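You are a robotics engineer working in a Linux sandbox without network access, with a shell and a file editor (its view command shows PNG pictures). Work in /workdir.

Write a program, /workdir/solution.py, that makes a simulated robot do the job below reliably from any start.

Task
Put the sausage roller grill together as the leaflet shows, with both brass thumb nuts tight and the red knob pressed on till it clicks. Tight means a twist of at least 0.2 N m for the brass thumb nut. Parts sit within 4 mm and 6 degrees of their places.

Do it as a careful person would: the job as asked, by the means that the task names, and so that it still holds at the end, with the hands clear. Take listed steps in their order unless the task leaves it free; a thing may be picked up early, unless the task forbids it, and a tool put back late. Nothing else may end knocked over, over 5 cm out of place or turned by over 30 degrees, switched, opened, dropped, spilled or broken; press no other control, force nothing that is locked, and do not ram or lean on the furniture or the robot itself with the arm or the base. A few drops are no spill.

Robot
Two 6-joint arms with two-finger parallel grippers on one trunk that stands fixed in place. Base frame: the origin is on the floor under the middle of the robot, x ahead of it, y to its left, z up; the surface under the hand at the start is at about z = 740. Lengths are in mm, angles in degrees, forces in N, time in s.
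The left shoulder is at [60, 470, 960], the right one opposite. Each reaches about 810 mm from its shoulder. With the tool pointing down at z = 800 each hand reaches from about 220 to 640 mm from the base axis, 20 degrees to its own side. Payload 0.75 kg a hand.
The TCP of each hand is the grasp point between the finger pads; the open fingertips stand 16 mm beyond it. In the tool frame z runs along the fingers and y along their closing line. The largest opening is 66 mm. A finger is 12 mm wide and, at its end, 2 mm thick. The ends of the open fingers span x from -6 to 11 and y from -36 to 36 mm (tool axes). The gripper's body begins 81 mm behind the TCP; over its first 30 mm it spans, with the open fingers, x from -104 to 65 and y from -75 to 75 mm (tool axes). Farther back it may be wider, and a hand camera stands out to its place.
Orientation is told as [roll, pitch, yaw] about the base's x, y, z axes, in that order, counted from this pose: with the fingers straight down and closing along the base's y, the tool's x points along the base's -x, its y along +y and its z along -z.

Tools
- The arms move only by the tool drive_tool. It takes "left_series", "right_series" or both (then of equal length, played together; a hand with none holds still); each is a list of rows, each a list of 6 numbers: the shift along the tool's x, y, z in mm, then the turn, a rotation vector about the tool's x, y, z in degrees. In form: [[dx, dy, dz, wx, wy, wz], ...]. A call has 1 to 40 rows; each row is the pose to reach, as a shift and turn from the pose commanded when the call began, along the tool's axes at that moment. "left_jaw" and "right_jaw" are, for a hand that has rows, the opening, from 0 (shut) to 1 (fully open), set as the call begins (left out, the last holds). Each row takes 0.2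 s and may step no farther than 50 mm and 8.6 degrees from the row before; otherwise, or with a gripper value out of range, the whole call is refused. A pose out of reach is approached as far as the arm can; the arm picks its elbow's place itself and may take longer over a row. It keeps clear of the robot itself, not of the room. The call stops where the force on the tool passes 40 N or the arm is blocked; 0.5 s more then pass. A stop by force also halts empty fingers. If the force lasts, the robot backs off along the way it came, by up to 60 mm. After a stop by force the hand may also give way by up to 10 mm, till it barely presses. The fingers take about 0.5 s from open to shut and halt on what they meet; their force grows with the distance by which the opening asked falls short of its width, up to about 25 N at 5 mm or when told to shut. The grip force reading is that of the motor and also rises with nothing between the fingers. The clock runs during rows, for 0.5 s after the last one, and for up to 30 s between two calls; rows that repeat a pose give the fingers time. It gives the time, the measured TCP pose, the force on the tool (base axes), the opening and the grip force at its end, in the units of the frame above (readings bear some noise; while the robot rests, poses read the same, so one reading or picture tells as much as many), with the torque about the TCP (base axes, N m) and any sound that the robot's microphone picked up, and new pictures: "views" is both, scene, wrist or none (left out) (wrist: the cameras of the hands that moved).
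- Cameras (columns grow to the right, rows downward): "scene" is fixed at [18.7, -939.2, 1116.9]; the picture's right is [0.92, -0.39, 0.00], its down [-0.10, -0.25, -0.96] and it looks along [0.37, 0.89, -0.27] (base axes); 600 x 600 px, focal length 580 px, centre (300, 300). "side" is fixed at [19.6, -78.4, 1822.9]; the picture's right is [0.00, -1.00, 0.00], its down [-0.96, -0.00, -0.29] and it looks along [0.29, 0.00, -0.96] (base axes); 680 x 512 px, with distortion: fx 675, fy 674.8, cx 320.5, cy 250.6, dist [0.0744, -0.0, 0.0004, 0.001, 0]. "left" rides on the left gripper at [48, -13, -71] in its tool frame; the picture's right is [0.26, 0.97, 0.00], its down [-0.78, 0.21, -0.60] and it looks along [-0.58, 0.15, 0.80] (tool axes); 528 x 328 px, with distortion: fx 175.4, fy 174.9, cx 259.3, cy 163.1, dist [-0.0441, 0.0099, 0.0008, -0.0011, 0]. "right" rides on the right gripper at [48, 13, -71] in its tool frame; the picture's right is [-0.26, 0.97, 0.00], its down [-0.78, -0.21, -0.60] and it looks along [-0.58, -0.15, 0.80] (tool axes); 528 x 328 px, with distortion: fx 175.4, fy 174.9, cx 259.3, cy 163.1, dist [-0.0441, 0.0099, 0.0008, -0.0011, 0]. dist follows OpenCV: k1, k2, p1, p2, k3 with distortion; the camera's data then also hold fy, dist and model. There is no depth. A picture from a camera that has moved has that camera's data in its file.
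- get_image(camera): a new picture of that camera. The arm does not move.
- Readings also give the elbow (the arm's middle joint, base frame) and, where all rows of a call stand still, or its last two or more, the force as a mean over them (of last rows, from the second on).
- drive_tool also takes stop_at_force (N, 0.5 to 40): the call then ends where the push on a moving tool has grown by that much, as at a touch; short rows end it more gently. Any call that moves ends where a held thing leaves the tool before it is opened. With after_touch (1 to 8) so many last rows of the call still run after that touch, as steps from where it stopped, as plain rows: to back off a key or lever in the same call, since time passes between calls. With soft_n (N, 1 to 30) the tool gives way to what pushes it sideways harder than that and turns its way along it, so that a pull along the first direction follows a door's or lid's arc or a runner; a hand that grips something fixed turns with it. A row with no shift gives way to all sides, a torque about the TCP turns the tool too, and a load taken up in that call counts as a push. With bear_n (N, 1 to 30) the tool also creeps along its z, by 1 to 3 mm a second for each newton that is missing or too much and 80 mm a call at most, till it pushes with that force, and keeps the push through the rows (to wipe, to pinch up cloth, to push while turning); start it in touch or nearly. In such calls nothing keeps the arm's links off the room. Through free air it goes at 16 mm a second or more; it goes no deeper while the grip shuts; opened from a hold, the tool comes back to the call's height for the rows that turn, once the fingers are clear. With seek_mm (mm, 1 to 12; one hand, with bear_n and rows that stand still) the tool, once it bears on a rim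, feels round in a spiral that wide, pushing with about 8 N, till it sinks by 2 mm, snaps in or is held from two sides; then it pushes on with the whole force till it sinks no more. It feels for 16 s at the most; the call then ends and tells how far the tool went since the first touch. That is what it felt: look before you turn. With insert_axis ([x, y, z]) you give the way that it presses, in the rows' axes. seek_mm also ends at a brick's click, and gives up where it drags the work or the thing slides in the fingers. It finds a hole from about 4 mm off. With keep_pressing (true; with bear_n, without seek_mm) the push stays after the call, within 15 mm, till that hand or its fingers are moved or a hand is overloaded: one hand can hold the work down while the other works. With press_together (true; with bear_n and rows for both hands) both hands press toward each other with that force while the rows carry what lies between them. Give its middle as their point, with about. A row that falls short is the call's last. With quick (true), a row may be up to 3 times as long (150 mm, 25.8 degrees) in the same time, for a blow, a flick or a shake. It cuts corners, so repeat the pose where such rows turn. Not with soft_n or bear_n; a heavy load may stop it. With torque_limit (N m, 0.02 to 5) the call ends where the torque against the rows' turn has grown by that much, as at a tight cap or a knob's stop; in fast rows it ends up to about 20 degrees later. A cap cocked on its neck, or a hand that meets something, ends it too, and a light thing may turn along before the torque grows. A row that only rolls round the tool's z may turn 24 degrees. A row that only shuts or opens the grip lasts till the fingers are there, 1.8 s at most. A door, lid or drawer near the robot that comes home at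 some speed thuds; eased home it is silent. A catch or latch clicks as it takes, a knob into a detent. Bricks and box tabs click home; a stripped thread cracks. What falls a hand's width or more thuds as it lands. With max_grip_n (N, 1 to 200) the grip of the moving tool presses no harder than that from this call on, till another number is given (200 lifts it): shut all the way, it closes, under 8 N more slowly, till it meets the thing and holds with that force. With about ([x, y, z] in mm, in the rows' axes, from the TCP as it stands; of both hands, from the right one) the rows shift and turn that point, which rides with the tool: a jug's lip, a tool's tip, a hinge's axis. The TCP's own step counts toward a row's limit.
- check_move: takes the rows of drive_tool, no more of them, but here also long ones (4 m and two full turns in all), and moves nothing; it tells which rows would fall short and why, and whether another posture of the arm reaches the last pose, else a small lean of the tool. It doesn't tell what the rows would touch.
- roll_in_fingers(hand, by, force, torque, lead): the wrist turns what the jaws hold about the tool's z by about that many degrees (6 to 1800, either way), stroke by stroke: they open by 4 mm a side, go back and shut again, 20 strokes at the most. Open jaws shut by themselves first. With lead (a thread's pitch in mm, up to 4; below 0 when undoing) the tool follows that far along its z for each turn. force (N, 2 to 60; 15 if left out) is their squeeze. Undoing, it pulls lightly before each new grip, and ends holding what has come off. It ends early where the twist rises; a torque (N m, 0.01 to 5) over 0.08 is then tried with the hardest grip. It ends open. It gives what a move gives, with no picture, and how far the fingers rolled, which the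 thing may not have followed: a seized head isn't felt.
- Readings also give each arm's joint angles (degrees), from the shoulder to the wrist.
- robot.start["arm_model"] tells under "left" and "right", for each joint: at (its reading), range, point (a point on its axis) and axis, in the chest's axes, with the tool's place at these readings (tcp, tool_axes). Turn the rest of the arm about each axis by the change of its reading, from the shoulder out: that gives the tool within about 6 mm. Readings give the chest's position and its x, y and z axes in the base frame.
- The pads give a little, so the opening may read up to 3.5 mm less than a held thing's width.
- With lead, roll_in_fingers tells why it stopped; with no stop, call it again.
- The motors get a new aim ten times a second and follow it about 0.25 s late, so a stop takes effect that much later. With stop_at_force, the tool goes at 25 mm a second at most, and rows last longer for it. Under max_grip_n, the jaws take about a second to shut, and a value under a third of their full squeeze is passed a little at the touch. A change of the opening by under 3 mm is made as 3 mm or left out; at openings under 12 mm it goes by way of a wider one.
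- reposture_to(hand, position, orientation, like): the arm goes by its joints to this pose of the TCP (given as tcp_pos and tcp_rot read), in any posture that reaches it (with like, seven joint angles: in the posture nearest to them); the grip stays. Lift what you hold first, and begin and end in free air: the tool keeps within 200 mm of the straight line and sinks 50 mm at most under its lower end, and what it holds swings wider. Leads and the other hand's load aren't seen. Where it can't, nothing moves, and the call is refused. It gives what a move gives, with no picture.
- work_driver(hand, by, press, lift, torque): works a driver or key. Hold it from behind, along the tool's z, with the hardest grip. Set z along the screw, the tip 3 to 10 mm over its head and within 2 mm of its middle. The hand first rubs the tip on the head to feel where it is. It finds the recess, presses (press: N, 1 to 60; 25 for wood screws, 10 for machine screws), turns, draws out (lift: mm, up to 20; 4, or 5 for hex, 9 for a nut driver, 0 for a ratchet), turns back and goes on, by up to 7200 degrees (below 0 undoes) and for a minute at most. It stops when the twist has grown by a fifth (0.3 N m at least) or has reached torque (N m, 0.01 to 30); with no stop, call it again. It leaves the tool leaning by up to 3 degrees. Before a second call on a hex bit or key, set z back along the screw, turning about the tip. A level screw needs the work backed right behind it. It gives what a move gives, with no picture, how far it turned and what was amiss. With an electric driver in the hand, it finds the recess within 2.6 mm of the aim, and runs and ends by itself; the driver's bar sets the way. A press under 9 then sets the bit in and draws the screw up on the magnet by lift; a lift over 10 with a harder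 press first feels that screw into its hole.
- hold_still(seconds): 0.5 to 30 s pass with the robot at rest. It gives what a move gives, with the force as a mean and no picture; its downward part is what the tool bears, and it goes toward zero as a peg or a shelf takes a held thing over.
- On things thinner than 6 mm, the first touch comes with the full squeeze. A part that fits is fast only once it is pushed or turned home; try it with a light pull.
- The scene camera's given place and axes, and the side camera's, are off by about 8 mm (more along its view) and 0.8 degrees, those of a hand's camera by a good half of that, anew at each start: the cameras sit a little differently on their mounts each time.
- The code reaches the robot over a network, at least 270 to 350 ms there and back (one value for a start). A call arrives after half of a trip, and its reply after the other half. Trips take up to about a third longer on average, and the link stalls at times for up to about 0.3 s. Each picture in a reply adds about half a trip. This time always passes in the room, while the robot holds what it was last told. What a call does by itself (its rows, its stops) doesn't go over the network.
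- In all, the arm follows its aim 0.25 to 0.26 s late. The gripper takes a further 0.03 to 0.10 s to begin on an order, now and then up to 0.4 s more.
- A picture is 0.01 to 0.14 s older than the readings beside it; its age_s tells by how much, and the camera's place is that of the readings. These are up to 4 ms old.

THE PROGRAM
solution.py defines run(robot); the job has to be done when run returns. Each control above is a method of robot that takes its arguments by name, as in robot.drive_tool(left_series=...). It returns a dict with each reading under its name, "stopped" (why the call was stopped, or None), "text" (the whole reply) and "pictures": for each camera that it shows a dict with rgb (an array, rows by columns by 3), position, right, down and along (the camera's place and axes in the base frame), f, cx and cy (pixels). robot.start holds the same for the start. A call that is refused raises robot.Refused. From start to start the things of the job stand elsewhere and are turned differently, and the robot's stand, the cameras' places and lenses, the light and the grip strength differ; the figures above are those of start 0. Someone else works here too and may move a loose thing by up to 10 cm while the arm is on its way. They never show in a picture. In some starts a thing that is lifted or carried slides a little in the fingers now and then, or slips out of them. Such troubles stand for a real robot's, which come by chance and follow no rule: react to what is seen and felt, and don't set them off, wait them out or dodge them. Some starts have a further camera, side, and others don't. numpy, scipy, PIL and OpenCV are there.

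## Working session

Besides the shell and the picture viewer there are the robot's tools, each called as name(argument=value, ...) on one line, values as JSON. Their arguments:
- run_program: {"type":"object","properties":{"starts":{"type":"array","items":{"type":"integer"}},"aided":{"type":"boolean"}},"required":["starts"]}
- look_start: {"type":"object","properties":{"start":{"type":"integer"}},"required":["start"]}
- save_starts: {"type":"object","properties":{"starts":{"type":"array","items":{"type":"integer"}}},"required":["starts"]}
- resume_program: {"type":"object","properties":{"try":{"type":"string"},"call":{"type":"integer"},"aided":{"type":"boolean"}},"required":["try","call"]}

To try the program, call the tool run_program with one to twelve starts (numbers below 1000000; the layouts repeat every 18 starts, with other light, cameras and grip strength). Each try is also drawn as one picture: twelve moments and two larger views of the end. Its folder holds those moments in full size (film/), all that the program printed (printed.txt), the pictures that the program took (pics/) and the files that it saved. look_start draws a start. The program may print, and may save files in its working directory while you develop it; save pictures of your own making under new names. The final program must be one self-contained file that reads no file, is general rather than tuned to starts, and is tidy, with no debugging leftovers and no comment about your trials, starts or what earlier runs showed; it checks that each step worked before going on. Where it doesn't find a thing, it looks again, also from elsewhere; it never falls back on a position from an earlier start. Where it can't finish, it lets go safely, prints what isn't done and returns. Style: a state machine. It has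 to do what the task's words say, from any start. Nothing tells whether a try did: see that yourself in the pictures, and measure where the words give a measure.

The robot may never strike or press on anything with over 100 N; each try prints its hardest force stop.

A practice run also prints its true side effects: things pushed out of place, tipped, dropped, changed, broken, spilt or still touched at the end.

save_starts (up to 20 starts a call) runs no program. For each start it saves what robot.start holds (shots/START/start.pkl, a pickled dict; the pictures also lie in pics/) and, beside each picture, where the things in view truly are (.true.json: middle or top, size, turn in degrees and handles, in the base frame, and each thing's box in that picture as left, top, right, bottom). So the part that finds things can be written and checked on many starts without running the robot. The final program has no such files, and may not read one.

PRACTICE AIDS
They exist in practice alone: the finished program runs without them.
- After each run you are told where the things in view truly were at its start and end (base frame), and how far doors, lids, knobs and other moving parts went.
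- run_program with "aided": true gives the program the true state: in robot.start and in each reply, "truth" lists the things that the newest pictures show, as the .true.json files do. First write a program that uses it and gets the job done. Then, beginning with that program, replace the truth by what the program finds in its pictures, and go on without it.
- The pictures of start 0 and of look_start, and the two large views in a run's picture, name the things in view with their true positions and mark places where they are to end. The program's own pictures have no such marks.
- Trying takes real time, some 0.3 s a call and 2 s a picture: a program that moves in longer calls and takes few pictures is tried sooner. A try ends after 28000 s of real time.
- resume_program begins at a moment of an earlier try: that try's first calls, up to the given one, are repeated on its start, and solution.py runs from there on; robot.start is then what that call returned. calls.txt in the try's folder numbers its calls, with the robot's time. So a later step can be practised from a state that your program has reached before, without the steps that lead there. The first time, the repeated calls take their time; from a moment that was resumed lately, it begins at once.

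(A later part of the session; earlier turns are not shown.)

```bash
cd /workdir && sed -n 1200,1680p solution.py
```

```text
        if not board.known:
            if not self.find(arm, board):
                return False
            found = board.pose
            self.restore(before)
            self.put(board, found, resting(150, 20))
        return self.keep_best(self.match(arm, [board], 0.58, along * board.pose[:3, 1]) for along in range(-100, 101, 25))


# ---------------------------------------------------------------- looking and travelling

KINDS = ["board", "cradle", "body", "pan", "bar", "bar", "knob", "nut", "nut"] + ["roller"] * 5
TRAVEL_FLOOR = BOARD_TOP + 165
CLOSE_LOOK = {"body": 320, "cradle": 360, "pan": 320, "roller": 280, "bar": 300, "nut": 170, "knob": 190}
IN_CRADLE = (0.5, 2, 0.3, 0.3, 0.3, 0.5)
SIGHT = unit([-0.19, 0, 1])
VIEW_SPOTS = [(-20, 0), (-20, 280), (-50, -330), (-140, -110), (90, -380), (-140, 140), (-150, -440), (100, -140), (100, 140),
              (-150, 420), (30, -530), (100, 420)]


class Cell:
    """Both arms in the world that they know."""

    def __init__(self, robot):
        self.sounds = []
        self.left, self.right = self.arms = Arm(robot, "left", self.sounds), Arm(robot, "right", self.sounds)
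        self.left.partner, self.right.partner = self.right, self.left
        self.world, self.looker, self.attempt, self.failures = World(self.arms, KINDS), None, None, []
        self.board, self.cradle, self.body = (self.world.all(kind)[0] for kind in ("board", "cradle", "body"))
        for arm in self.arms:
            self.world.find_fingers(arm)

    def load(self, arm):
        return next((thing for thing in self.world.things if thing.holder is arm), None)

    def clearance(self, arm, pose, opening, ignore=()):
        """The least gap that the hand would leave to the things around it."""
        others = [(thing.shape, thing.pose) for thing in self.world.known() if thing not in ignore and thing.holder is not arm]
        return gap_between(arm.outfit(pose, opening), others + [(ROOM, self.board.pose)] * self.board.known)

    def travel(self, arm, pose, alone=False, **options):
        """Goes up, over everything on the board, and down to a pose."""
        def raised(pose):
            load = [(thing.shape, pose @ thing.local) for thing in self.world.things if thing.holder is arm]
            lowest = min(apply(place, shape.skin)[:, 2].min() for shape, place in arm.outfit(pose) + load)
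            return shifted(pose, max(0.0, TRAVEL_FLOOR - lowest) * Z)

        if not alone and norm((arm.partner.pose - pose)[:2, 3]) < 340:
            self.park(arm.partner)
        way = [arm.begin()]
        for goal, straight in ((raised(arm.pose), True), (raised(pose), False), (pose, True)):
            if norm(difference(goal, arm.placed(way[-1]))) > 0.5:
                leg = arm.route(way[-1], goal, straight)
                way += leg if straight else [np.clip(arm.solve(raised(arm.placed(joints))), *JOINT_RANGE.T) for joints in leg]
        arm.follow(way[1:], **options)

    def park(self, arm):
        pose = frame((330, 420 * arm.side, 1040), pointing(-15 * arm.side))
        if norm((arm.pose - pose)[:3, 3]) > 40:
            self.travel(arm, pose, alone=True)

    def viewpoint(self, arm, target, distance):
        """A pose, as steep as may be, from which a target shows clear of the fingers."""
        away = target - arm.shoulder[:3, 3]
        ways = sorted(itertools.product(range(-4, 57, 4), (1, 0.85, 0.7)), key=lambda way: way[0] - 100 * way[1])
        for tilt, share in ways:
            rotation = pointing(-15 * arm.side, tilt, np.arctan2(away[1], away[0]) / RAD)
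            pose = frame(target - rotation @ (share * distance * SIGHT + arm.mount[:3, 3]), rotation)
            if arm.margin(pose) > 8 and self.clearance(arm, pose, OPEN) > 15:
                return pose
        return None

    def look(self, arm, thing=None, doubt=UNMOVED):
        """Takes a picture, and tells whether a part that may have moved was seen in it."""
        self.looker = arm
        arm.take_picture()
        self.world.observe(arm, thing)
        return thing is None or self.world.track(arm, thing, doubt)

    def mind(self, thing):
        """Follows the body or the cradle where it no longer fits the newest picture."""
        if thing.seen > 40 and thing.agreement < 0.45:
            if not self.world.track(self.looker, thing, LIKELY_UNMOVED) or thing.agreement < 0.24:
                raise Trouble(f"the {thing.kind} has been moved")

    def view(self, target, distance, *sought):
        """Looks at a place from above with the free hand that is nearer, and tells whether that worked."""
        for arm in sorted(self.arms, key=lambda arm: norm(arm.shoulder[:3, 3] - target) + 30 * arm.side):
            pose = None if self.load(arm) else self.viewpoint(arm, target, distance)
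            if pose is not None:
                self.travel(arm, pose, jaw=OPEN)
                return self.look(arm, *sought)
        return False

    def find_board(self):
        """Has each hand in turn look over the whole board, which shows how its arm is set."""
        for arm in (self.right, self.left):
            for x, y, tilt in itertools.product((260, 320), (170, 280, 60), (6, 13)):
                self.travel(arm, frame((x, y * arm.side, 1100), pointing(-15 * arm.side, tilt)), jaw=OPEN)
                arm.take_picture()
                self.world.observe(arm, self.board)
                if self.world.find_board(arm):
                    self.looker = arm
                    break
            else:
                raise Trouble("the board was not found")

    def spot(self, thing):
        """Looks for a part in the newest picture, and makes sure of it from right above."""
        if not self.world.find(self.looker, thing):
            return False
        thing.known = False
        return self.view(thing.middle, CLOSE_LOOK[thing.kind]) and self.world.find(self.looker, thing, thing.pose)

    def locate(self, thing):
        """Looks for a part all over the board, beginning where it was last."""
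        spots = [apply(self.board.pose, (x, y, 0)) for x, y in VIEW_SPOTS]
        if thing.met:
            last = np.r_[thing.middle[:2], BOARD_TOP]
            spots = [last] + sorted(spots, key=lambda spot: norm(spot - last))
        thing.known, thing.local, thing.holder = False, thing.pose, None
        fresh = norm(difference(self.looker.reading, self.looker.seen_from)) < 1
        if fresh and thing is not self.body and self.spot(thing):
            return
        for distance, spot in itertools.product((370, 260), spots):
            if self.view(spot, distance) and self.spot(thing):
                return
        raise Trouble(f"the {thing.kind} was not found")

    def confirm(self, thing, doubt=MAY_HAVE_MOVED):
        """Sees whether a part is still about where it was, and looks for it if not."""
        if not (thing.known and self.view(thing.middle, CLOSE_LOOK[thing.kind], thing, doubt._replace(needed=0.45))):
            self.locate(thing)

    def tell_ends(self, knob):
        """Sees which end of a standing knob is up: only the lower one has a bore, which is dark."""
        self.confirm(knob)
        if abs(knob.pose[2, 2]) > 0.9:
            picture, top = self.looker.picture, knob.middle + KNOB_HEIGHT / 2 * Z
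            rings = np.array([top + radius * heading(angle) for radius in (1, 10) for angle in range(0, 360, 45)])
            pixels = picture.project(apply(inverse(self.looker.camera), rings))
            middle, around = picture.read(picture.rgb, pixels.reshape(2, -1, 2))[..., 0]
            if (middle.min() < 0.55 * np.median(around)) == (knob.pose[2, 2] > 0):
                knob.local = knob.local @ frame(KNOB_HEIGHT * Z, turn(180 * X))

    def survey(self):
        self.find_board()
        for roller, seat in zip(self.world.all("roller"), SEATS):
            self.world.put(roller, seat, IN_CRADLE, self.cradle)
        for thing in self.world.things:
            if not thing.known:
                self.locate(thing)


# ---------------------------------------------------------------- choosing grips

Grip = collections.namedtuple("Grip", "pose width cost")
Stance = collections.namedtuple("Stance", "cost arm grip place", defaults=(np.inf, None, None, None))
STANDOFF, PICK_LIFT, PICK_SPARE, NUT_GAPE = 45.0, 30.0, 14.0, 42.0
by_cost = operator.itemgetter(0)


def grips_at(kind, point, closing, width, depth, leans, cost=0.0, pad=PAD_MIDDLE, signs=(1,)):
    """Grips from above on a point of a part, leaning about the closing line, with the tips a depth below it."""
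    for lean, sign in itertools.product(leans, signs):
        approach = turn(lean * closing) @ -Z
        rotation = np.c_[np.cross(sign * closing, approach), sign * closing, approach]
        beyond = min(depth, (depth - 5 * abs(np.sin(lean * RAD))) / max(abs(np.cos(lean * RAD)), 0.1))
        pose = frame(point - rotation @ (pad, 0, FINGERTIP - beyond), rotation)
        if gap_between([(HAND, pose)], [(SHAPES[kind], np.eye(4))]) > 5:
            yield Grip(pose, width, cost)


def pokes_at(point, azimuths, cost=0.0):
    """Ways to have the lowest corner of the shut fingers at a point."""
    for yaw, (tilt, azimuth) in itertools.product(range(0, 360, 90), [(0, 0), *itertools.product(range(6, 49, 6), azimuths)]):
        rotation = pointing(yaw, tilt, azimuth)
        corner = np.array([PAD_MIDDLE + 1, 0, FINGERTIP]) - (4.8, 2, 0) * np.clip(20 * rotation[2], -1, 1)
        yield Grip(frame(point - rotation @ corner, rotation), 0.0, cost)


def spins(axis, step):
    return [frame(rotation=turn(angle * axis)) for angle in range(0, 360, step)]


GRIPS = {"pan": [*grips_at("pan", np.array([-104.7, 0, 11]), X, 26.1, 7, range(-45, 46, 5), signs=(1, -1)),
                 *grips_at("pan", np.array([93, 0, 10.5]), X, 2.5, 7.5, range(-30, 31, 5), 2.0, signs=(1, -1))],
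         "roller": [grip for s in (0, -10, 10, -20, 20) for grip in
                    grips_at("roller", s * Y, X, 25, 7, range(-40, 41, 10), (s / 14) ** 2)],
         "bar": [grip for s in (0, -20, 20, -40, 40) for grip in
                 grips_at("bar", np.array([s, 0, 7]), Y, 15.4, 5.5, range(-50, 51, 10), (s / 25) ** 2)],
         "nut": [*grips_at("nut", 11.5 * Z, Y, 26, 7.5, range(-130, 131, 5), pad=0),
                 *grips_at("nut", 11.5 * Z, Y, 26, 4, range(130, 231, 5), 1.0)],
         "knob": [*grips_at("knob", 15 * Z, Y, 35, 8, range(-130, 131, 5), pad=1),
                  *grips_at("knob", 11 * Z, Y, 35, 8, range(125, 236, 5), 1.0),
                  *grips_at("knob", 18.5 * Z, Y, 35, 3.5, range(-30, 31, 3), 1.5, pad=2)]}
POKES = {"pan": [*pokes_at(np.array([-126, 0, 9]), range(0, 360, 45)), *pokes_at(np.array([80, 0, 8]), range(0, 360, 45), 0.5)],
         "knob": [*pokes_at((KNOB_HEIGHT + 2) * Z, (0,))]}
SYMMETRIES = {"pan": [np.eye(4)], "bar": spins(Z, 180), "nut": spins(Z, 15), "knob": spins(Z, 10),
              "roller": [flip @ spin for flip in spins(Z, 180) for spin in spins(Y, 10)]}
YAW_PERIOD = {"pan": 360, "roller": 180, "bar": 180, "nut": 1, "knob": 1}


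def gape(grip, spare):
    """The opening that leaves a part free; the gripper cannot go straight to a narrow one."""
    return max(grip.width + spare, 13.0) if grip.width else 0.0


def effort(arm, *poses, steepest=62):
    """How awkward the first pose is for an arm; infinite where it cannot take them all."""
    wrist = poses[0][:3, 3] - HAND_LENGTH * poses[0][:3, 2] - arm.shoulder[:3, 3]
    if poses[0][2, 2] > -np.cos(steepest * RAD) or wrist @ wrist > (UPPER_ARM + FOREARM + 10) ** 2:
        return np.inf
    joints = np.array([arm.solve(pose) for pose in poses])
    margins = np.minimum(joints - JOINT_RANGE[:, 0], JOINT_RANGE[:, 1] - joints).min(0)
    if margins.min() < 4 or np.ptp(joints, axis=0).max() > 50 or not all(map(arm.keeps_off_trunk, poses)):
        return np.inf
    lean, stretch = angle_between(poses[0][:3, 2], -Z), max(0, -40 - joints[:2, 2].min())
    return (lean / 22) ** 2 + (stretch / 12) ** 2 + (np.maximum(0, 20 - margins) ** 2).sum() / 100 + abs(joints[0, 5]) / 400


class Planner:
    """Finds the grips, and the changes of grip, that take a part from where it is to its place."""

    def __init__(self, cell, thing):
        self.cell, self.thing = cell, thing

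    def offers(self, grips):
        return [Stance(grip.cost, arm, grip) for arm in self.cell.arms for grip in grips]

    def best(self, offers, pose, lift=PICK_LIFT, spare=PICK_SPARE):
        """Which arm and grip suit the part best at a pose, with room to lift it and to come and go."""
        ranked = []
        for (cost, arm, grip, _), symmetry in itertools.product(offers, SYMMETRIES[self.thing.kind]):
            tool = pose @ symmetry @ grip.pose
            cost += effort(arm, tool, shifted(tool, lift * Z), shifted(tool, -STANDOFF * tool[:3, 2]))
            cost += 2.5 * sum(other is arm and norm(difference(tool, failed)) < 16 for other, failed in self.cell.failures)
            ranked.append(Stance(cost, arm, grip, pose @ symmetry))
        best = Stance()
        for cost, arm, grip, place in sorted(ranked, key=by_cost):
            if cost >= best.cost:
                break
            tool, opening = place @ grip.pose, gape(grip, spare)
            gap = self.cell.clearance(arm, tool, opening, [self.thing])
            cost += max(0, 5 - gap) ** 2 / 12
            ways = tool @ frame(-10 * Z), tool @ frame(-28 * Z), shifted(tool, lift / 2 * Z)
            if gap > -0.5 and cost < best.cost:
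                if all(self.cell.clearance(arm, way, opening, [self.thing]) > min(gap, 3) - 1 for way in ways):
                    best = Stance(cost, arm, grip, place)
        return best

    def each(self, pose, weight, *room):
        """For each arm and grip that can have the part at a pose, the best stance."""
        found = (self.best([offer._replace(cost=0)], pose, *room) for offer in self.offers(GRIPS[self.thing.kind]))
        return [stance._replace(cost=weight * (stance.cost + stance.grip.cost)) for stance in found if stance.arm]

    def meeting(self, giver, taker):
        """Poses of the part as each hand holds it, for passing it from one to the other in the air."""
        give, take = giver.grip, taker.grip
        apart = []
        for symmetry in SYMMETRIES[self.thing.kind]:
            other = symmetry @ take.pose
            tips, wrists = (norm(apply(give.pose, along * Z) - apply(other, along * Z)) for along in (9, -HAND_LENGTH))
            if tips > 24 and 190 < wrists < 400:
                gap = gap_between(giver.arm.outfit(give.pose, give.width + 14), taker.arm.outfit(other, take.width + 24))
                if gap > 7:
                    apart.append((max(0, 14 - gap) / 5, symmetry))
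        best = (np.inf, None, None)
        rolls = range(-60, 61, 15) if self.thing.kind == "roller" else (0,)
        for x, yaw, roll in itertools.product((340, 400), range(0, 360, 20), rolls if apart else ()):
            place = frame((x, 0, TRAVEL_FLOOR + 30), turn(yaw * Z) @ turn(roll * Y))
            held = place @ give.pose
            first = effort(giver.arm, held, held @ frame(-80 * Z), steepest=75)
            for cost, symmetry in apart if first < best[0] else ():
                tool = place @ symmetry @ take.pose
                if (apply(tool, -HAND_LENGTH * Z) - apply(held, -HAND_LENGTH * Z))[1] * taker.arm.side > 100:
                    cost += first + effort(taker.arm, tool, tool @ frame(-80 * Z), steepest=75)
                    best = min(best, (cost, place, place @ symmetry), key=by_cost)
        return best[1:]

    def free_spots(self, arms, roll=0):
        """Poses on the board, clear of everything else and well apart, the handiest for some arms first."""
        board, thing, taken = self.cell.board, self.thing, []
        others = [(other.shape, other.pose) for other in self.cell.world.known() if other not in (thing, board)]
        turns = [turn(yaw * Z) @ turn(roll * X) for yaw in range(0, 360 if roll else YAW_PERIOD[thing.kind], 90)]
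        spots, border = [], 25 if roll == 90 or thing.kind == "roller" else 4
        for rotation in turns:
            skin = thing.shape.skin @ rotation.T
            room, height = BOARD_HALF - np.abs(skin[:, :2]).max(0) - border, -skin[:, 2].min()
            spots += [board.pose @ frame((x, y, height), rotation) for x in range(-144, 145, 12) for y in range(-420, 421, 15)
                      if abs(x) < room[0] and abs(y) < room[1]]
        spots.sort(key=lambda spot: 0.1 * norm(spot[:3, 3] - thing.position)
                   + sum(max(60, abs(norm(spot[:3, 3] - arm.shoulder[:3, 3]) - 460)) for arm in arms))
        for least, spot in itertools.product((12, 4), spots):
            if all(norm(difference(spot, other)) > 35 for other in taken) and gap_between([(thing.shape, spot)], others) > least:
                taken.append(spot)
                yield spot

    def cradle_spots(self):
        """The empty seats of the cradle, where a roller cannot run away."""
        others = [other.position for other in self.cell.world.all("roller") if other is not self.thing]
        spots = [self.cell.cradle.pose @ seat for seat in SEATS if self.thing.kind == "roller"]
        return [spot for spot in spots if all(norm(spot[:3, 3] - other) > 40 for other in others)]

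    def way_station(self, picks, takers, spots):
        """The cheapest plan that puts the part down at one of some spots, where one of the takers can have it."""
        best = (np.inf, None)
        doubled = [[stance._replace(cost=2 * stance.cost) for stance in side] for side in (picks, takers)]
        for spot in spots:
            down, up = (self.best(side, spot) for side in doubled)
            if down.arm and up.arm:
                pick = next(pick for pick in picks if pick.arm is down.arm and pick.grip is down.grip)
                best = min(best, ((down.cost + up.cost) / 2, [pick, down, None]), key=by_cost)
        return best

    def plan(self, goals, lift, spare, detour):
        """The stance for picking the part up and those that follow it, for the cheapest of some (cost, goal) pairs.

        The last is None where the part is to be put down on the way, which costs a detour. Gives None if there is no way.
        """
        picks = self.each(self.thing.pose, 0.5)
        places = [place._replace(cost=place.cost + cost) for cost, goal in goals for place in self.each(goal, 1.5, lift, spare)]
        pairs = sorted(((pick.cost + place.cost, pick, place) for pick in picks for place in places), key=by_cost)
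        best = next(((cost, [pick, place]) for cost, pick, place in pairs if pick.arm is place.arm and pick.grip is place.grip),
                    (np.inf, None))
        for cost, pick, place in pairs if self.thing.kind not in ("nut", "knob") else ():
            if cost + 5 < best[0] and pick.arm is not place.arm:
                give, take = self.meeting(pick, place)
                if give is not None:
                    best = cost + 5, [pick, pick._replace(place=give), place._replace(place=take), place]
        if pairs and best[0] > pairs[0][0] + detour and (self.thing.kind != "roller" or not best[1]):
            arms = [stance.arm for stance in pairs[0][1:]]
            cost, plan = self.way_station(picks, places, itertools.islice(self.free_spots(arms), 8))
            best = min(best, (cost + detour, plan), key=by_cost)
        fallen = picks and angle_between(self.thing.pose[:3, 2], Z) > 10
        if fallen and (self.thing.kind == "knob" or self.thing.kind == "nut" and not best[1]):
            return self.righting(picks) or best[1]
        return best[1]

    def righting(self, picks):
        """A plan that lays a fallen part down a step nearer to upright, or else where there is room to tip it."""
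        for roll, least, most in ((0, 0, 53), (90, 0, 53), (180, 124, 146)):
            takers = self.offers([grip for grip in GRIPS[self.thing.kind] if least <= angle_between(grip.pose[:3, 2], -Z) < most])
            plan = self.way_station(picks, takers, itertools.islice(self.free_spots([picks[0].arm], roll), 16))[1]
            if plan:
                return plan
        return None

    def set_aside(self, arm):
        """Where the arm can put down the part that it holds, which may have to swing between the pads as it lands."""
        pad = frame((PAD_MIDDLE, 0, FINGERTIP - 4))
        swings = [(angle, pad @ frame(rotation=turn(angle * Y)) @ inverse(pad)) for angle in range(-75, 76, 15)]
        offers = [Stance((angle / 12) ** 2, arm, Grip(inverse(swung @ self.thing.local), arm.gripped, 0)) for angle, swung in swings]
        free = list(itertools.islice(self.free_spots([arm]), 10))
        for spots, height in [(self.cradle_spots(), 0), *itertools.product([free], (0, 5, 10, 20, 40))]:
            stance = min((self.best(offers, shifted(spot, height * Z)) for spot in spots), key=by_cost, default=Stance())
            if stance.arm:
                return stance
        raise Trouble(f"there is no room to put the {self.thing.kind} down")

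    def strokes(self, seat):
        """For screwing: the arm, the grip, and the angles about the stud between which that grip can turn."""
        runs, angles = [], np.arange(-360, 361, 6)
        for _, arm, grip, _ in self.offers([grip for grip in GRIPS["nut"] if grip.pose[2, 2] < -0.5]):
            tools = [seat @ flat(0, 0, 0, angle) @ grip.pose for angle in angles[:60]]
            free = [effort(arm, tool, shifted(tool, 9 * Z)) < np.inf and arm.solve(shifted(tool, 6 * Z))[2] > -54
                    and self.cell.clearance(arm, tool, NUT_GAPE, [self.thing]) > 1 for tool in tools]
            lean = angle_between(grip.pose[:3, 2], -Z)
            for fine, run in itertools.groupby(range(len(angles)), key=lambda index: free[index % 60]):
                run = angles[list(run)]
                half = min(np.ptp(run) / 2, 180 if lean < 1 else 54)
                if fine and half > 10:
                    runs.append((lean - 2 * half, arm, grip, run.mean() + half, run.mean() - half))
        if not runs:
            raise Trouble("the nut cannot be reached for screwing")
        return min(runs, key=by_cost)[1:]


# ---------------------------------------------------------------- picking up, passing on and putting down

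IN_HAND, THIN = np.array([1.0, 0.3, 1.0, 0.7, 2.0, 0.7]), 6.0


class Handler(Cell):
    """Takes parts up, and changes the grip on them."""

    def close_in(self, thing, stance):
        """From the standoff: brings the open fingers round a part and shuts them on it."""
        arm, grip = stance.arm, stance.grip
        arm.move(*(thing.pose @ grip.pose @ frame(-back * Z) for back in (STANDOFF - 8, 14)), speed=0.5)
        if not self.look(arm, thing):
            raise Trouble(f"the {thing.kind} is no longer between the fingers")
        arm.move(thing.pose @ grip.pose, speed=0.15)
        arm.settle(thing.pose @ grip.pose, within=(0.9, 0.9, 1.5))
        tool = inverse(thing.pose) @ arm.pose
        if norm((tool - grip.pose)[:3, 3]) > 4:
            raise Trouble(f"the fingers did not get to the {thing.kind}")
        arm.grip(0, rows=4)
        if not -4 < arm.opening - grip.width < 2.5:
            raise Trouble(f"the grip on the {thing.kind} missed")
        closing, arm.gripped = grip.pose[:3, 1], arm.opening
        tool = frame(tool[:3, 3] - closing * (closing @ (tool - grip.pose)[:3, 3]), swing(tool[:3, 1], closing) @ tool[:3, :3])
        self.world.put(thing, inverse(tool), IN_HAND, arm)

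    def pick(self, thing, stance):
        arm, grip = stance.arm, stance.grip
        thing.local = thing.local @ inverse(thing.pose) @ stance.place
        self.attempt = arm, stance.place @ grip.pose
        self.travel(arm, stance.place @ grip.pose @ frame(-STANDOFF * Z), jaw=gape(grip, PICK_SPARE))
        if not self.look(arm, thing, MAY_HAVE_MOVED) or norm(thing.position - stance.place[:3, 3]) > 25:
            raise Trouble(f"the {thing.kind} has been moved")
        if self.clearance(arm, thing.pose @ grip.pose, gape(grip, PICK_SPARE), [thing]) < -2:
            raise Trouble(f"there is no room for the fingers at the {thing.kind}")
        self.close_in(thing, stance)
        arm.move(shifted(arm.pose, PICK_LIFT * Z), speed=0.15 if arm.gripped < THIN else 0.4)
        self.check_load(thing)

    def check_load(self, thing):
        """Sees how a part lies in the fingers by now. The pan may sag where it is held by its wall, which does no harm."""
        arm = thing.holder
        if arm.lost_hold:
            raise Dropped(f"the {thing.kind} is no longer in the fingers")
        if arm.gripped < THIN:
            self.look(arm, thing, MAY_HAVE_SLID._replace(needed=0.48))
        elif not self.look(arm, thing, MAY_HAVE_SLID):
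            raise Trouble(f"the {thing.kind} has shifted in the fingers")

    def let_go(self, thing, opening, holder=None):
        """Opens the fingers, wider than asked where there is room, and draws them back."""
        arm = thing.holder
        self.world.attach(thing, holder)
        roomy = [wider for wider in opening + np.array([4, 9, 14]) if self.clearance(arm, arm.pose, wider, [thing]) > 2.5]
        arm.grip(max(roomy, default=opening))
        arm.move(arm.pose @ frame(-STANDOFF * Z), speed=0.5)

    def hand_over(self, thing, give, take):
        giver, taker = give.arm, take.arm
        held, wanted = give.place @ inverse(thing.local), take.place @ take.grip.pose
        self.travel(taker, shifted(wanted @ frame(-80 * Z), 90 * taker.side * Y), alone=True, jaw=take.grip.width + 24)
        self.travel(giver, shifted(held, 70 * giver.side * Y), alone=True)
        giver.move(held)
        self.check_load(thing)
        thing.local = thing.local @ inverse(give.place) @ take.place
        if gap_between(giver.outfit(), taker.outfit(thing.pose @ take.grip.pose)) < 2:
            raise Trouble(f"the {thing.kind} has slid too far to be passed on")
        taker.move(thing.pose @ take.grip.pose @ frame(-80 * Z), thing.pose @ take.grip.pose @ frame(-STANDOFF * Z))
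        if not self.look(taker, thing, MAY_HAVE_SLID):
            raise Trouble(f"the {thing.kind} was not seen in the other hand")
        self.close_in(thing, take)
        giver.grip(give.grip.width + 16)
        giver.move(giver.pose @ frame(-70 * Z), shifted(giver.pose @ frame(-80 * Z), 90 * giver.side * Y))
        self.check_load(thing)
        self.park(giver)

    def put_down(self, thing, stance):
        arm, tool = stance.arm, stance.place @ stance.grip.pose
        lowest = apply(tool @ thing.local, thing.shape.skin)[:, 2].min()
        self.travel(arm, shifted(tool, max(BOARD_TOP + 25 - lowest, 10) * Z))
        if self.look(arm, thing, MAY_HAVE_SLID) and norm(difference(tool @ thing.local, stance.place)[3:]) < 8:
            tool = stance.place @ inverse(thing.local)
        if arm.move(shifted(tool, -1 * Z), speed=0.15, stop_at_force=25):
            arm.settle(tool, within=(1.5, 1.5, 1.5), tries=3)
        if arm.force[2] > 12:
            arm.move(shifted(arm.pose, 0.7 * Z), speed=0.15)
        place = shifted(stance.place, (arm.pose - tool)[:3, 3] * (1, 1, 0))
        self.let_go(thing, gape(stance.grip, 12))
        self.world.put(thing, place, resting(2, 1.5))
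        if not self.look(arm, thing, MAY_HAVE_MOVED):
            self.locate(thing)

    def back_off(self, arm):
        """Opens a hand that carries nothing, lifts it off whatever it may rest on, and only then draws it back."""
        if not self.load(arm):
            if arm.opening > 5:
                arm.grip(min(arm.opening + 8, OPEN))
            above = shifted(arm.pose, 10 * Z)
            arm.move(above, speed=0.1)
            arm.move(above @ frame(-STANDOFF * Z), speed=0.5)


# ---------------------------------------------------------------- fitting parts to the body
```

```bash
cd /workdir && sed -n 1680,2070p solution.py
```

```text
# ---------------------------------------------------------------- fitting parts to the body

# For each kind: the room to lift it, the spare opening to let it go, the heights of the rims that it has to pass, the points
# on it that have to be in line there, their play along the body's axes, and how loosely the part lies once it is let go.
Fit = collections.namedtuple("Fit", "lift spare rims points play loose")
FITS = {"pan": Fit(70, 6, (WALL_TOP, LIP_TOP), rectangle((94, 77)), (1.6, 1.0, 3.0), (2, 1, 0, 0, 0, 0.4)),
        "roller": Fit(42, 4, (WALL_TOP + 10.5,), (-78 * Y, 78 * Y), (1.8, 0.7, 3.0), (0.5, 0.5, 0, 0, 0, 0)),
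        "bar": Fit(32, 8, (STUD_TOP, PIN_TOP), (-STUD_X * X, STUD_X * X), (0.8, 0.8, 3.0), (0.3, 0.3, 0, 0, 0, 0)),
        "nut": Fit(14, 8, (STUD_TOP,), (0 * X,), (0.6, 0.6, 2.2), (0, 0, 1.5, 1, 1, 0)),
        "knob": Fit(18, 7, (SPINDLE[2],), (0 * X,), (0.6, 0.6, 2.2), (0, 0, 2.5, 1, 1, 0))}
NUDGES = [0 * X, 0 * X] + [heading(angle) for angle in (90, 270, 0, 180)]
ON_ITS_STUD = Doubt([(0.1, 0.1, 0.8, 0.2, 0.2, 0)], 0.3, 0.0)
PAN_PUSH, KNOB_PUSHES = 6, (16, 22, 28)
PITCH, THREAD = 1.0, 6.5
SNUG, FIRM, TIGHT, ENOUGH_SIGNS = 0.15, 0.26, 0.36, 3


class Fitter(Handler):
    """Lowers parts into their places, and makes them fast."""

    def tool_for(self, thing, place):
        """The pose of the tool that has the part in it at a place on the body."""
        return self.body.pose @ place @ inverse(thing.local)

    def misses(self, thing, place):
        """How far the part's leading points are from where they would be at a place, along the body's axes."""
        points = FITS[thing.kind].points
        return apply(inverse(self.body.pose) @ thing.pose, points) - apply(place, points)

    def sits(self, thing, place, within):
        """Whether a part is within so much of a place on the body, whichever way round it lies."""
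        if thing.kind != "roller" and angle_between(thing.pose[:3, 2], self.body.pose[:3, 2]) > 5:
            return False
        return any((np.abs(self.misses(thing, place @ symmetry)) < within).all() for symmetry in SYMMETRIES[thing.kind])

    def arrive(self, thing, place):
        """Brings the held part to a pose high over the body, and sees the body past it."""
        arm = thing.holder
        self.travel(arm, self.tool_for(thing, place))
        self.check_load(thing)
        self.mind(self.body)
        aside = 25 * unit(arm.pose[:3, 1] * (1, 1, 0))
        for side in (1, -1):
            pose = shifted(self.tool_for(thing, place), side * aside + 8 * Z)
            if self.body.seen < 45 and arm.margin(pose) > 12:
                arm.move(pose, speed=0.5)
                self.look(arm)
                self.mind(self.body)

    def steer(self, thing, place):
        """Brings the held part to a pose over the body, by sight."""
        arm, fit = thing.holder, FITS[thing.kind]
        arm.move(self.tool_for(thing, place), speed=0.25)
        for _ in range(3):
            arm.settle(self.tool_for(thing, place), fit.play, apply(thing.local, fit.points), self.body.pose[:3, :3], 4)
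            self.check_load(thing)
            self.mind(self.body)
            if np.linalg.norm(self.misses(thing, place) / fit.play, axis=1).max() < 1.6:
                return

    def pass_rim(self, thing, stance, rim):
        """Lowers the held part past a rim. Where it lands on it, feels around for the way in, then tries a little aside."""
        arm, place, height = stance.arm, stance.place, rim - stance.place[2, 3]
        for nudge in NUDGES:
            tool, swung = self.tool_for(thing, place), norm(turn_vector(thing.local @ stance.grip.pose))
            if swung > 22 or arm.margin(tool) < 0 or self.clearance(arm, tool, arm.opening, [thing]) < -2.5:
                raise Trouble(f"the {thing.kind} lies too badly in the fingers")
            self.steer(thing, shifted(place, nudge + (height + 3.5) * Z))
            below = self.tool_for(thing, shifted(place, nudge + max(height - 8, min(height - 6.5, -1.5)) * Z))
            for width, deeper in ((1, 0), (2, 4)):
                arm.wiggle(shifted(below, -deeper * Z), width)
                self.check_load(thing)
                if self.misses(thing, place)[:, 2].max() < height - 2.5:
                    return
            arm.move(shifted(arm.pose, (height + 6 - self.misses(thing, place)[:, 2].min()) * Z), speed=0.25)
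        raise Trouble(f"the {thing.kind} would not go in")

    def insert(self, thing, stance):
        """Brings the held part to the stance's place on the body and lets it go there."""
        arm, fit, place = thing.holder, FITS[thing.kind], stance.place
        self.attempt = arm, self.body.pose @ place @ stance.grip.pose
        self.arrive(thing, shifted(place, (fit.rims[0] + 26 - place[2, 3]) * Z))
        for rim in fit.rims:
            if rim != LIP_TOP or place[0, 3] > -8:
                self.pass_rim(thing, stance, rim)
        while (height := self.misses(thing, place)[:, 2].max()) > 1.5:
            arm.wiggle(self.tool_for(thing, shifted(place, max(height - 16, -1) * Z)), 0.5, rows=8)
            if self.misses(thing, place)[:, 2].max() > height - 1.5:
                break
        self.let_go(thing, gape(stance.grip, fit.spare), self.body)
        self.world.put(thing, place, np.multiply(fit.loose, 4 if arm.gripped < THIN else 1), self.body)
        return self.look(arm, thing, LIKELY_SEATED)

    def poke(self, thing, pose):
        """Brings the shut fingers to where they can push a part on to a pose, and gives the arm."""
        planner = Planner(self, thing)
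        stance = planner.best(planner.offers(POKES[thing.kind]), pose, 10)
        if not stance.arm:
            raise Trouble(f"the {thing.kind} cannot be reached for pushing")
        arm, tool = stance.arm, inverse(pose) @ stance.place @ stance.grip.pose
        self.attempt = arm, stance.place @ stance.grip.pose
        self.travel(arm, thing.pose @ tool @ frame(-STANDOFF * Z), jaw=0)
        self.look(arm)
        arm.move(thing.pose @ tool, speed=0.25)
        arm.settle(thing.pose @ tool, within=(1.2, 1.2, 1.5))
        return arm

    def slide_home(self, pan, seat):
        """Pushes the pan along the bay up to the lip."""
        arm, ahead = self.poke(pan, self.body.pose @ seat), self.body.pose[:3, 0]
        gaps = (gap_between(arm.outfit(shifted(arm.pose, step * ahead)), [(pan.shape, pan.pose)]) for step in range(30))
        free = next((step for step, gap in enumerate(gaps) if gap < 0.5), 0)
        start, way = arm.pose, -self.misses(pan, seat)[:, 0].mean()
        arm.move(shifted(start, (free + way - 1) * ahead), speed=0.15)
        pushed = np.clip((arm.push(PAN_PUSH * ahead) - start)[:3, 3] @ ahead - free, 0, way)
        arm.move(shifted(arm.pose, -7 * ahead), shifted(arm.pose, -7 * ahead) @ frame(-STANDOFF * Z), speed=0.5)
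        self.world.put(pan, shifted(pan.local, pushed * X), FITS["pan"].loose, self.body)
        self.look(arm, pan, LIKELY_SEATED)

    def press(self, knob):
        """Presses the knob down with the fingertips, harder each time, and tells whether it has clicked."""
        arm = self.poke(knob, shifted(knob.pose, -4 * Z))
        before = arm.pose
        for push in KNOB_PUSHES:
            reached = arm.push(-push * Z)
            if self.clicked() or norm((reached - before)[:2, 3]) > 9:
                break
        self.back_off(arm)
        self.world.loosen(knob, FITS["knob"].loose)
        self.look(arm, knob, LIKELY_SEATED)
        return self.clicked()

    def clicked(self):
        return any(re.search("snap|click", sound) for sound in self.sounds)

    def screw(self, nut, seat):
        """Turns a nut down its stud, stroke by stroke, and tells whether it got tight.

        An upright hand measures the twist. A leaning one cannot, so it turns the resisting nut on till the pads slip,
        which takes a greater twist than is asked.
        """
        arm, grip, first, last = Planner(self, nut).strokes(self.body.pose @ seat)

        def tool(angle, height):
            return self.body.pose @ seat @ flat(0, 0, height, angle) @ grip.pose

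        def angle_now():
            middle = (first + last) / 2
            return middle + wrap(yaw_of(inverse(tool(middle, 0) @ inverse(grip.pose)) @ arm.pose @ inverse(grip.pose)))

        def arc(end, height, lead=0.0):
            arm.begin()
            angles = np.linspace(angle_now(), end, int(abs(end - angle_now()) / 8) + 2)
            return [arm.solve(tool(angle, height + lead * (angle - angles[0]) / 360)) for angle in angles[1:]]

        def tighten(height):
            """Turns on in small steps, and counts the twists that are well over what is asked."""
            signs = 0
            for angle in np.arange(angle_now() - 4, max(last, angle_now() - 40) - 1, -4):
                arm.follow([arm.solve(tool(angle, height))] * 2)
                twist = arm.torque @ arm.reading[:3, 2] / grip.pose[2, 2]
                signs += ENOUGH_SIGNS if twist > TIGHT else twist > FIRM
                if signs >= ENOUGH_SIGNS:
                    break
            return signs

        def stroke(height):
            """Turns the gripped nut, and gives the number of signs that it is tight."""
            end = max(last, first - 44) if nut.signs_of_tightness else last
            resists = not arm.follow(arc(end, height, PITCH), torque_limit=SNUG)
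            slipped = norm((arm.pose - tool(angle_now(), height))[:2, 3]) > 4
            if height > 2.5 or not (resists or slipped):
                return 0
            if resists and angle_between(grip.pose[:3, 2], -Z) < 8:
                return tighten(height)
            if not slipped:
                arm.follow(arc(max(last, angle_now() - 24), height))
            return 1

        self.attempt = arm, tool(first, THREAD)
        self.travel(arm, tool(first, THREAD) @ frame(-STANDOFF * Z), jaw=NUT_GAPE)
        self.look(arm, nut, LIKELY_SEATED)
        self.mind(self.body)
        arm.move(tool(first, self.misses(nut, seat)[0, 2]), speed=0.25)
        turned, tight = 0, False
        while not tight and turned < 360 * (THREAD / PITCH + 3):
            if not (self.look(arm, nut, ON_ITS_STUD) or self.world.track(arm, self.body, LIKELY_UNMOVED)):
                raise Trouble("the nut is no longer between the fingers")
            height = float(np.clip(self.misses(nut, seat)[0, 2], 0, THREAD + 2))
            arm.settle(tool(first, height), within=(0.9, 0.9, 1.5))
            if norm((arm.pose - tool(first, height))[:3, 3]) > 3.5:
                raise Trouble("the fingers did not get to the nut")
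            arm.grip(0, rows=4)
            if abs(arm.opening - grip.width) > 3:
                raise Trouble("the grip on the nut missed")
            nut.signs_of_tightness += stroke(height)
            turned, tight = turned + first - last, nut.signs_of_tightness >= ENOUGH_SIGNS
            height = max(0, height - PITCH * (first - angle_now()) / 360)
            self.world.put(nut, shifted(seat, height * Z), (0.3, 0.3, 0.5, 0.5, 0.5, 0.1), self.body)
            arm.grip(NUT_GAPE)
            if not tight:
                if nut.signs_of_tightness:
                    arm.settle(tool(angle_now(), height + 4), within=(3, 3, 2.5), tries=3)
                arm.follow(arc(first, height + 4))
                if norm((arm.pose - tool(first, height))[:2, 3]) > 10:
                    raise Trouble("the fingers caught on something beside the nut")
        arm.move(arm.pose @ frame(-STANDOFF * Z), speed=0.5)
        self.look(arm, nut, LIKELY_SEATED)
        return tight


# ---------------------------------------------------------------- the state machine

# A step of the leaflet: the part's seat on the body, the (cost, shift) pairs at which it may be let go,
# and how far from its seat, along the body's axes, a part may be that only needs pushing or turning home.
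Step = collections.namedtuple("Step", "name kind seat releases slack")
PAN_SEAT, KNOB_SEAT = frame((-1, BAY_MIDDLE, BAY_FLOOR)), frame((*SPINDLE[:2], 61.5))
SEATED, MOST_TRIES = (3.0, 3.0, 2.8), 8


def leaflet(back_first):
    yield Step("the pan", "pan", PAN_SEAT, ((0, -1.5 * X), (1.5, -10 * X), (2.5, -42 * X)), (70, 5, 4))
    for number, x in enumerate(SLOTS[::-1] if back_first else SLOTS, 1):
        yield Step(f"roller {number}", "roller", frame((x, BAY_MIDDLE, SLOT_BOTTOM + PIN_RADIUS)), ((0, 0 * X),), (7, 5, 8))
    for number, y in enumerate(WALLS, 1):
        yield Step(f"bar {number}", "bar", frame((0, y, WALL_TOP)), ((0, 0 * X),), SEATED)
    for number, y in enumerate(WALLS, 1):
        yield Step(f"nut {number}", "nut", frame((-STUD_X, y, WALL_TOP + BAR_HEIGHT)), ((0, THREAD * Z),), (2.5, 2.5, 10.5))
    yield Step("the knob", "knob", KNOB_SEAT, ((0, 1.5 * Z), (2, 7.5 * Z)), (2.5, 2.5, 10))


class Assembly(Fitter):
    """Each state is a method that gives the next state."""

    def __init__(self, robot):
        super().__init__(robot)
        self.refused, self.steps, self.fitted = robot.Refused, list(leaflet(True)), []
        self.thing, self.stance, self.trouble = None, None, None
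        self.tries, self.detours = 0, 0

    @property
    def step(self):
        return self.steps[0]

    def run(self):
        state = self.take_stock
        while state:
            try:
                state = state()
            except (Trouble, self.refused) as trouble:
                print(f"Trouble in {state.__name__}: {trouble}")
                self.trouble, self.tries = trouble, self.tries + 1
                self.failures += [self.attempt] if self.attempt else []
                self.attempt = None
                state = self.recover if self.tries < MOST_TRIES else self.withdraw if self.tries < MOST_TRIES + 3 else self.report

    def take_stock(self):
        self.survey()
        self.steps = list(leaflet(self.body.pose[:2, 0] @ (1, 0.5) > 0))
        return self.choose

    def choose(self):
        """Takes on the next step, with the nearest part that can be brought to its place."""
        self.thing, self.attempt, self.failures, self.tries, self.detours = None, None, [], 0, 0
        return self.fetch if self.steps else self.inspect

    def fetch(self):
        fit, seat = FITS[self.step.kind], self.body.pose @ self.step.seat
        loose = [thing for thing in self.world.all(self.step.kind) if thing not in self.fitted]
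        goals = [(cost, self.body.pose @ shifted(self.step.seat, shift)) for cost, shift in self.step.releases]
        for self.thing in sorted(loose, key=lambda thing: (thing is not self.thing, norm(thing.position - seat[:3, 3]))):
            if not self.thing.known:
                self.locate(self.thing)
            if self.thing.kind == "knob":
                self.tell_ends(self.thing)
            plan = Planner(self, self.thing).plan(goals, fit.lift, fit.spare, 3 + 8 * self.detours)
            if plan and (plan[-1] or self.detours < MOST_TRIES):
                break
        else:
            raise Trouble(f"no way was found to bring {self.step.name} to its place")
        pick, *changes, place = plan
        self.stance = place and place._replace(place=inverse(self.body.pose) @ place.place)
        self.pick(self.thing, pick)
        if not place:
            self.detours += 1
            self.put_down(self.thing, *changes)
            return self.fetch
        if changes:
            self.hand_over(self.thing, *changes)
        return self.fit

    def fit(self):
        thing = self.thing
        self.sounds.clear()
        seen = self.insert(thing, self.stance)
        if not (seen and self.sits(thing, self.step.seat, self.step.slack)):
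            self.confirm(thing, LIKELY_SEATED)
            if not self.sits(thing, self.step.seat, self.step.slack):
                raise Trouble(f"{self.step.name} is not in its place")
        return self.fasten

    def fasten(self):
        """Brings the part home. A roller needs no help: with both pins in their slots it can only lie at the bottom."""
        thing, seat = self.thing, self.step.seat
        if thing.kind == "roller":
            self.world.put(thing, seat, FITS["roller"].loose, self.body)
        if thing.kind == "pan" and not self.sits(thing, seat, (2.5, 5, 4)):
            self.slide_home(thing, seat)
        if thing.kind == "nut" and not self.screw(thing, seat):
            raise Trouble(f"{self.step.name} did not get tight")
        if thing.kind == "knob" and not self.press(thing):
            raise Trouble("the knob did not click")
        return self.check

    def check(self):
        thing, seat = self.thing, self.step.seat
        if not self.sits(thing, seat, SEATED):
            self.confirm(thing, LIKELY_SEATED)
        if not self.sits(thing, seat, SEATED):
            raise Trouble(f"{self.step.name} is not home")
        print(f"Done: {self.steps.pop(0).name}")
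        self.fitted.append(thing)
        return self.choose

    def inspect(self):
        """Nothing holds the pan, so at the end it is seen to once more."""
        (pan,) = self.world.all("pan")
        self.confirm(self.body)
        if self.world.track(self.looker, pan, LIKELY_SEATED) and not self.sits(pan, PAN_SEAT, SEATED):
            self.slide_home(pan, PAN_SEAT)
        return self.withdraw

    def free_hands(self):
        """Gets both hands clear, and puts down what one still carries."""
        for arm in self.arms:
            load = self.load(arm)
            if load and (isinstance(self.trouble, Dropped) or arm.lost_hold):
                self.world.attach(load, None)
                load.known = False
        for arm in sorted(self.arms, key=lambda arm: bool(self.load(arm))):
            self.back_off(arm)
            load = self.load(arm)
            if load:
                self.put_down(load, Planner(self, load).set_aside(arm))

    def found_at_seat(self, thing):
        """Whether a part that is nowhere on the board has dropped into its place."""
        place = shifted(self.step.seat, self.step.releases[0][1])
        places = [self.body.pose @ shifted(place, -back * X) for back in np.arange(0, self.step.slack[0] + 5, 10)]
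        return (self.view(places[0][:3, 3], CLOSE_LOOK[thing.kind])
                and self.world.choose(self.looker, thing, [(place, resting(3, 1)) for place in places], 0.62))

    def recover(self):
        """After a trouble: sees anew where the body and the part are, and goes on from there."""
        self.free_hands()
        if not all(thing.met for thing in self.world.things):
            return self.take_stock
        self.confirm(self.body)
        if not self.thing:
            return self.fetch if self.steps else self.withdraw
        if self.thing.holder is self.cradle:
            self.confirm(self.cradle)
        try:
            self.confirm(self.thing, LIKELY_SEATED if self.thing.holder is self.body else MAY_HAVE_MOVED)
        except Trouble:
            if not self.found_at_seat(self.thing):
                raise
        if self.sits(self.thing, self.step.seat, self.step.slack):
            self.world.attach(self.thing, self.body)
            return self.fasten
        return self.fetch

    def withdraw(self):
        if self.steps:
            self.free_hands()
        for arm in self.arms:
            self.park(arm)
        return self.report

    def report(self):
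        print("Not done: " + ", ".join(step.name for step in self.steps) if self.steps else "The grill is put together.")


def run(robot):
    Assembly(robot).run()
```

```bash
cd /workdir && cmp solution.py tmp/sol_043.py
```

```text
(no output)
```

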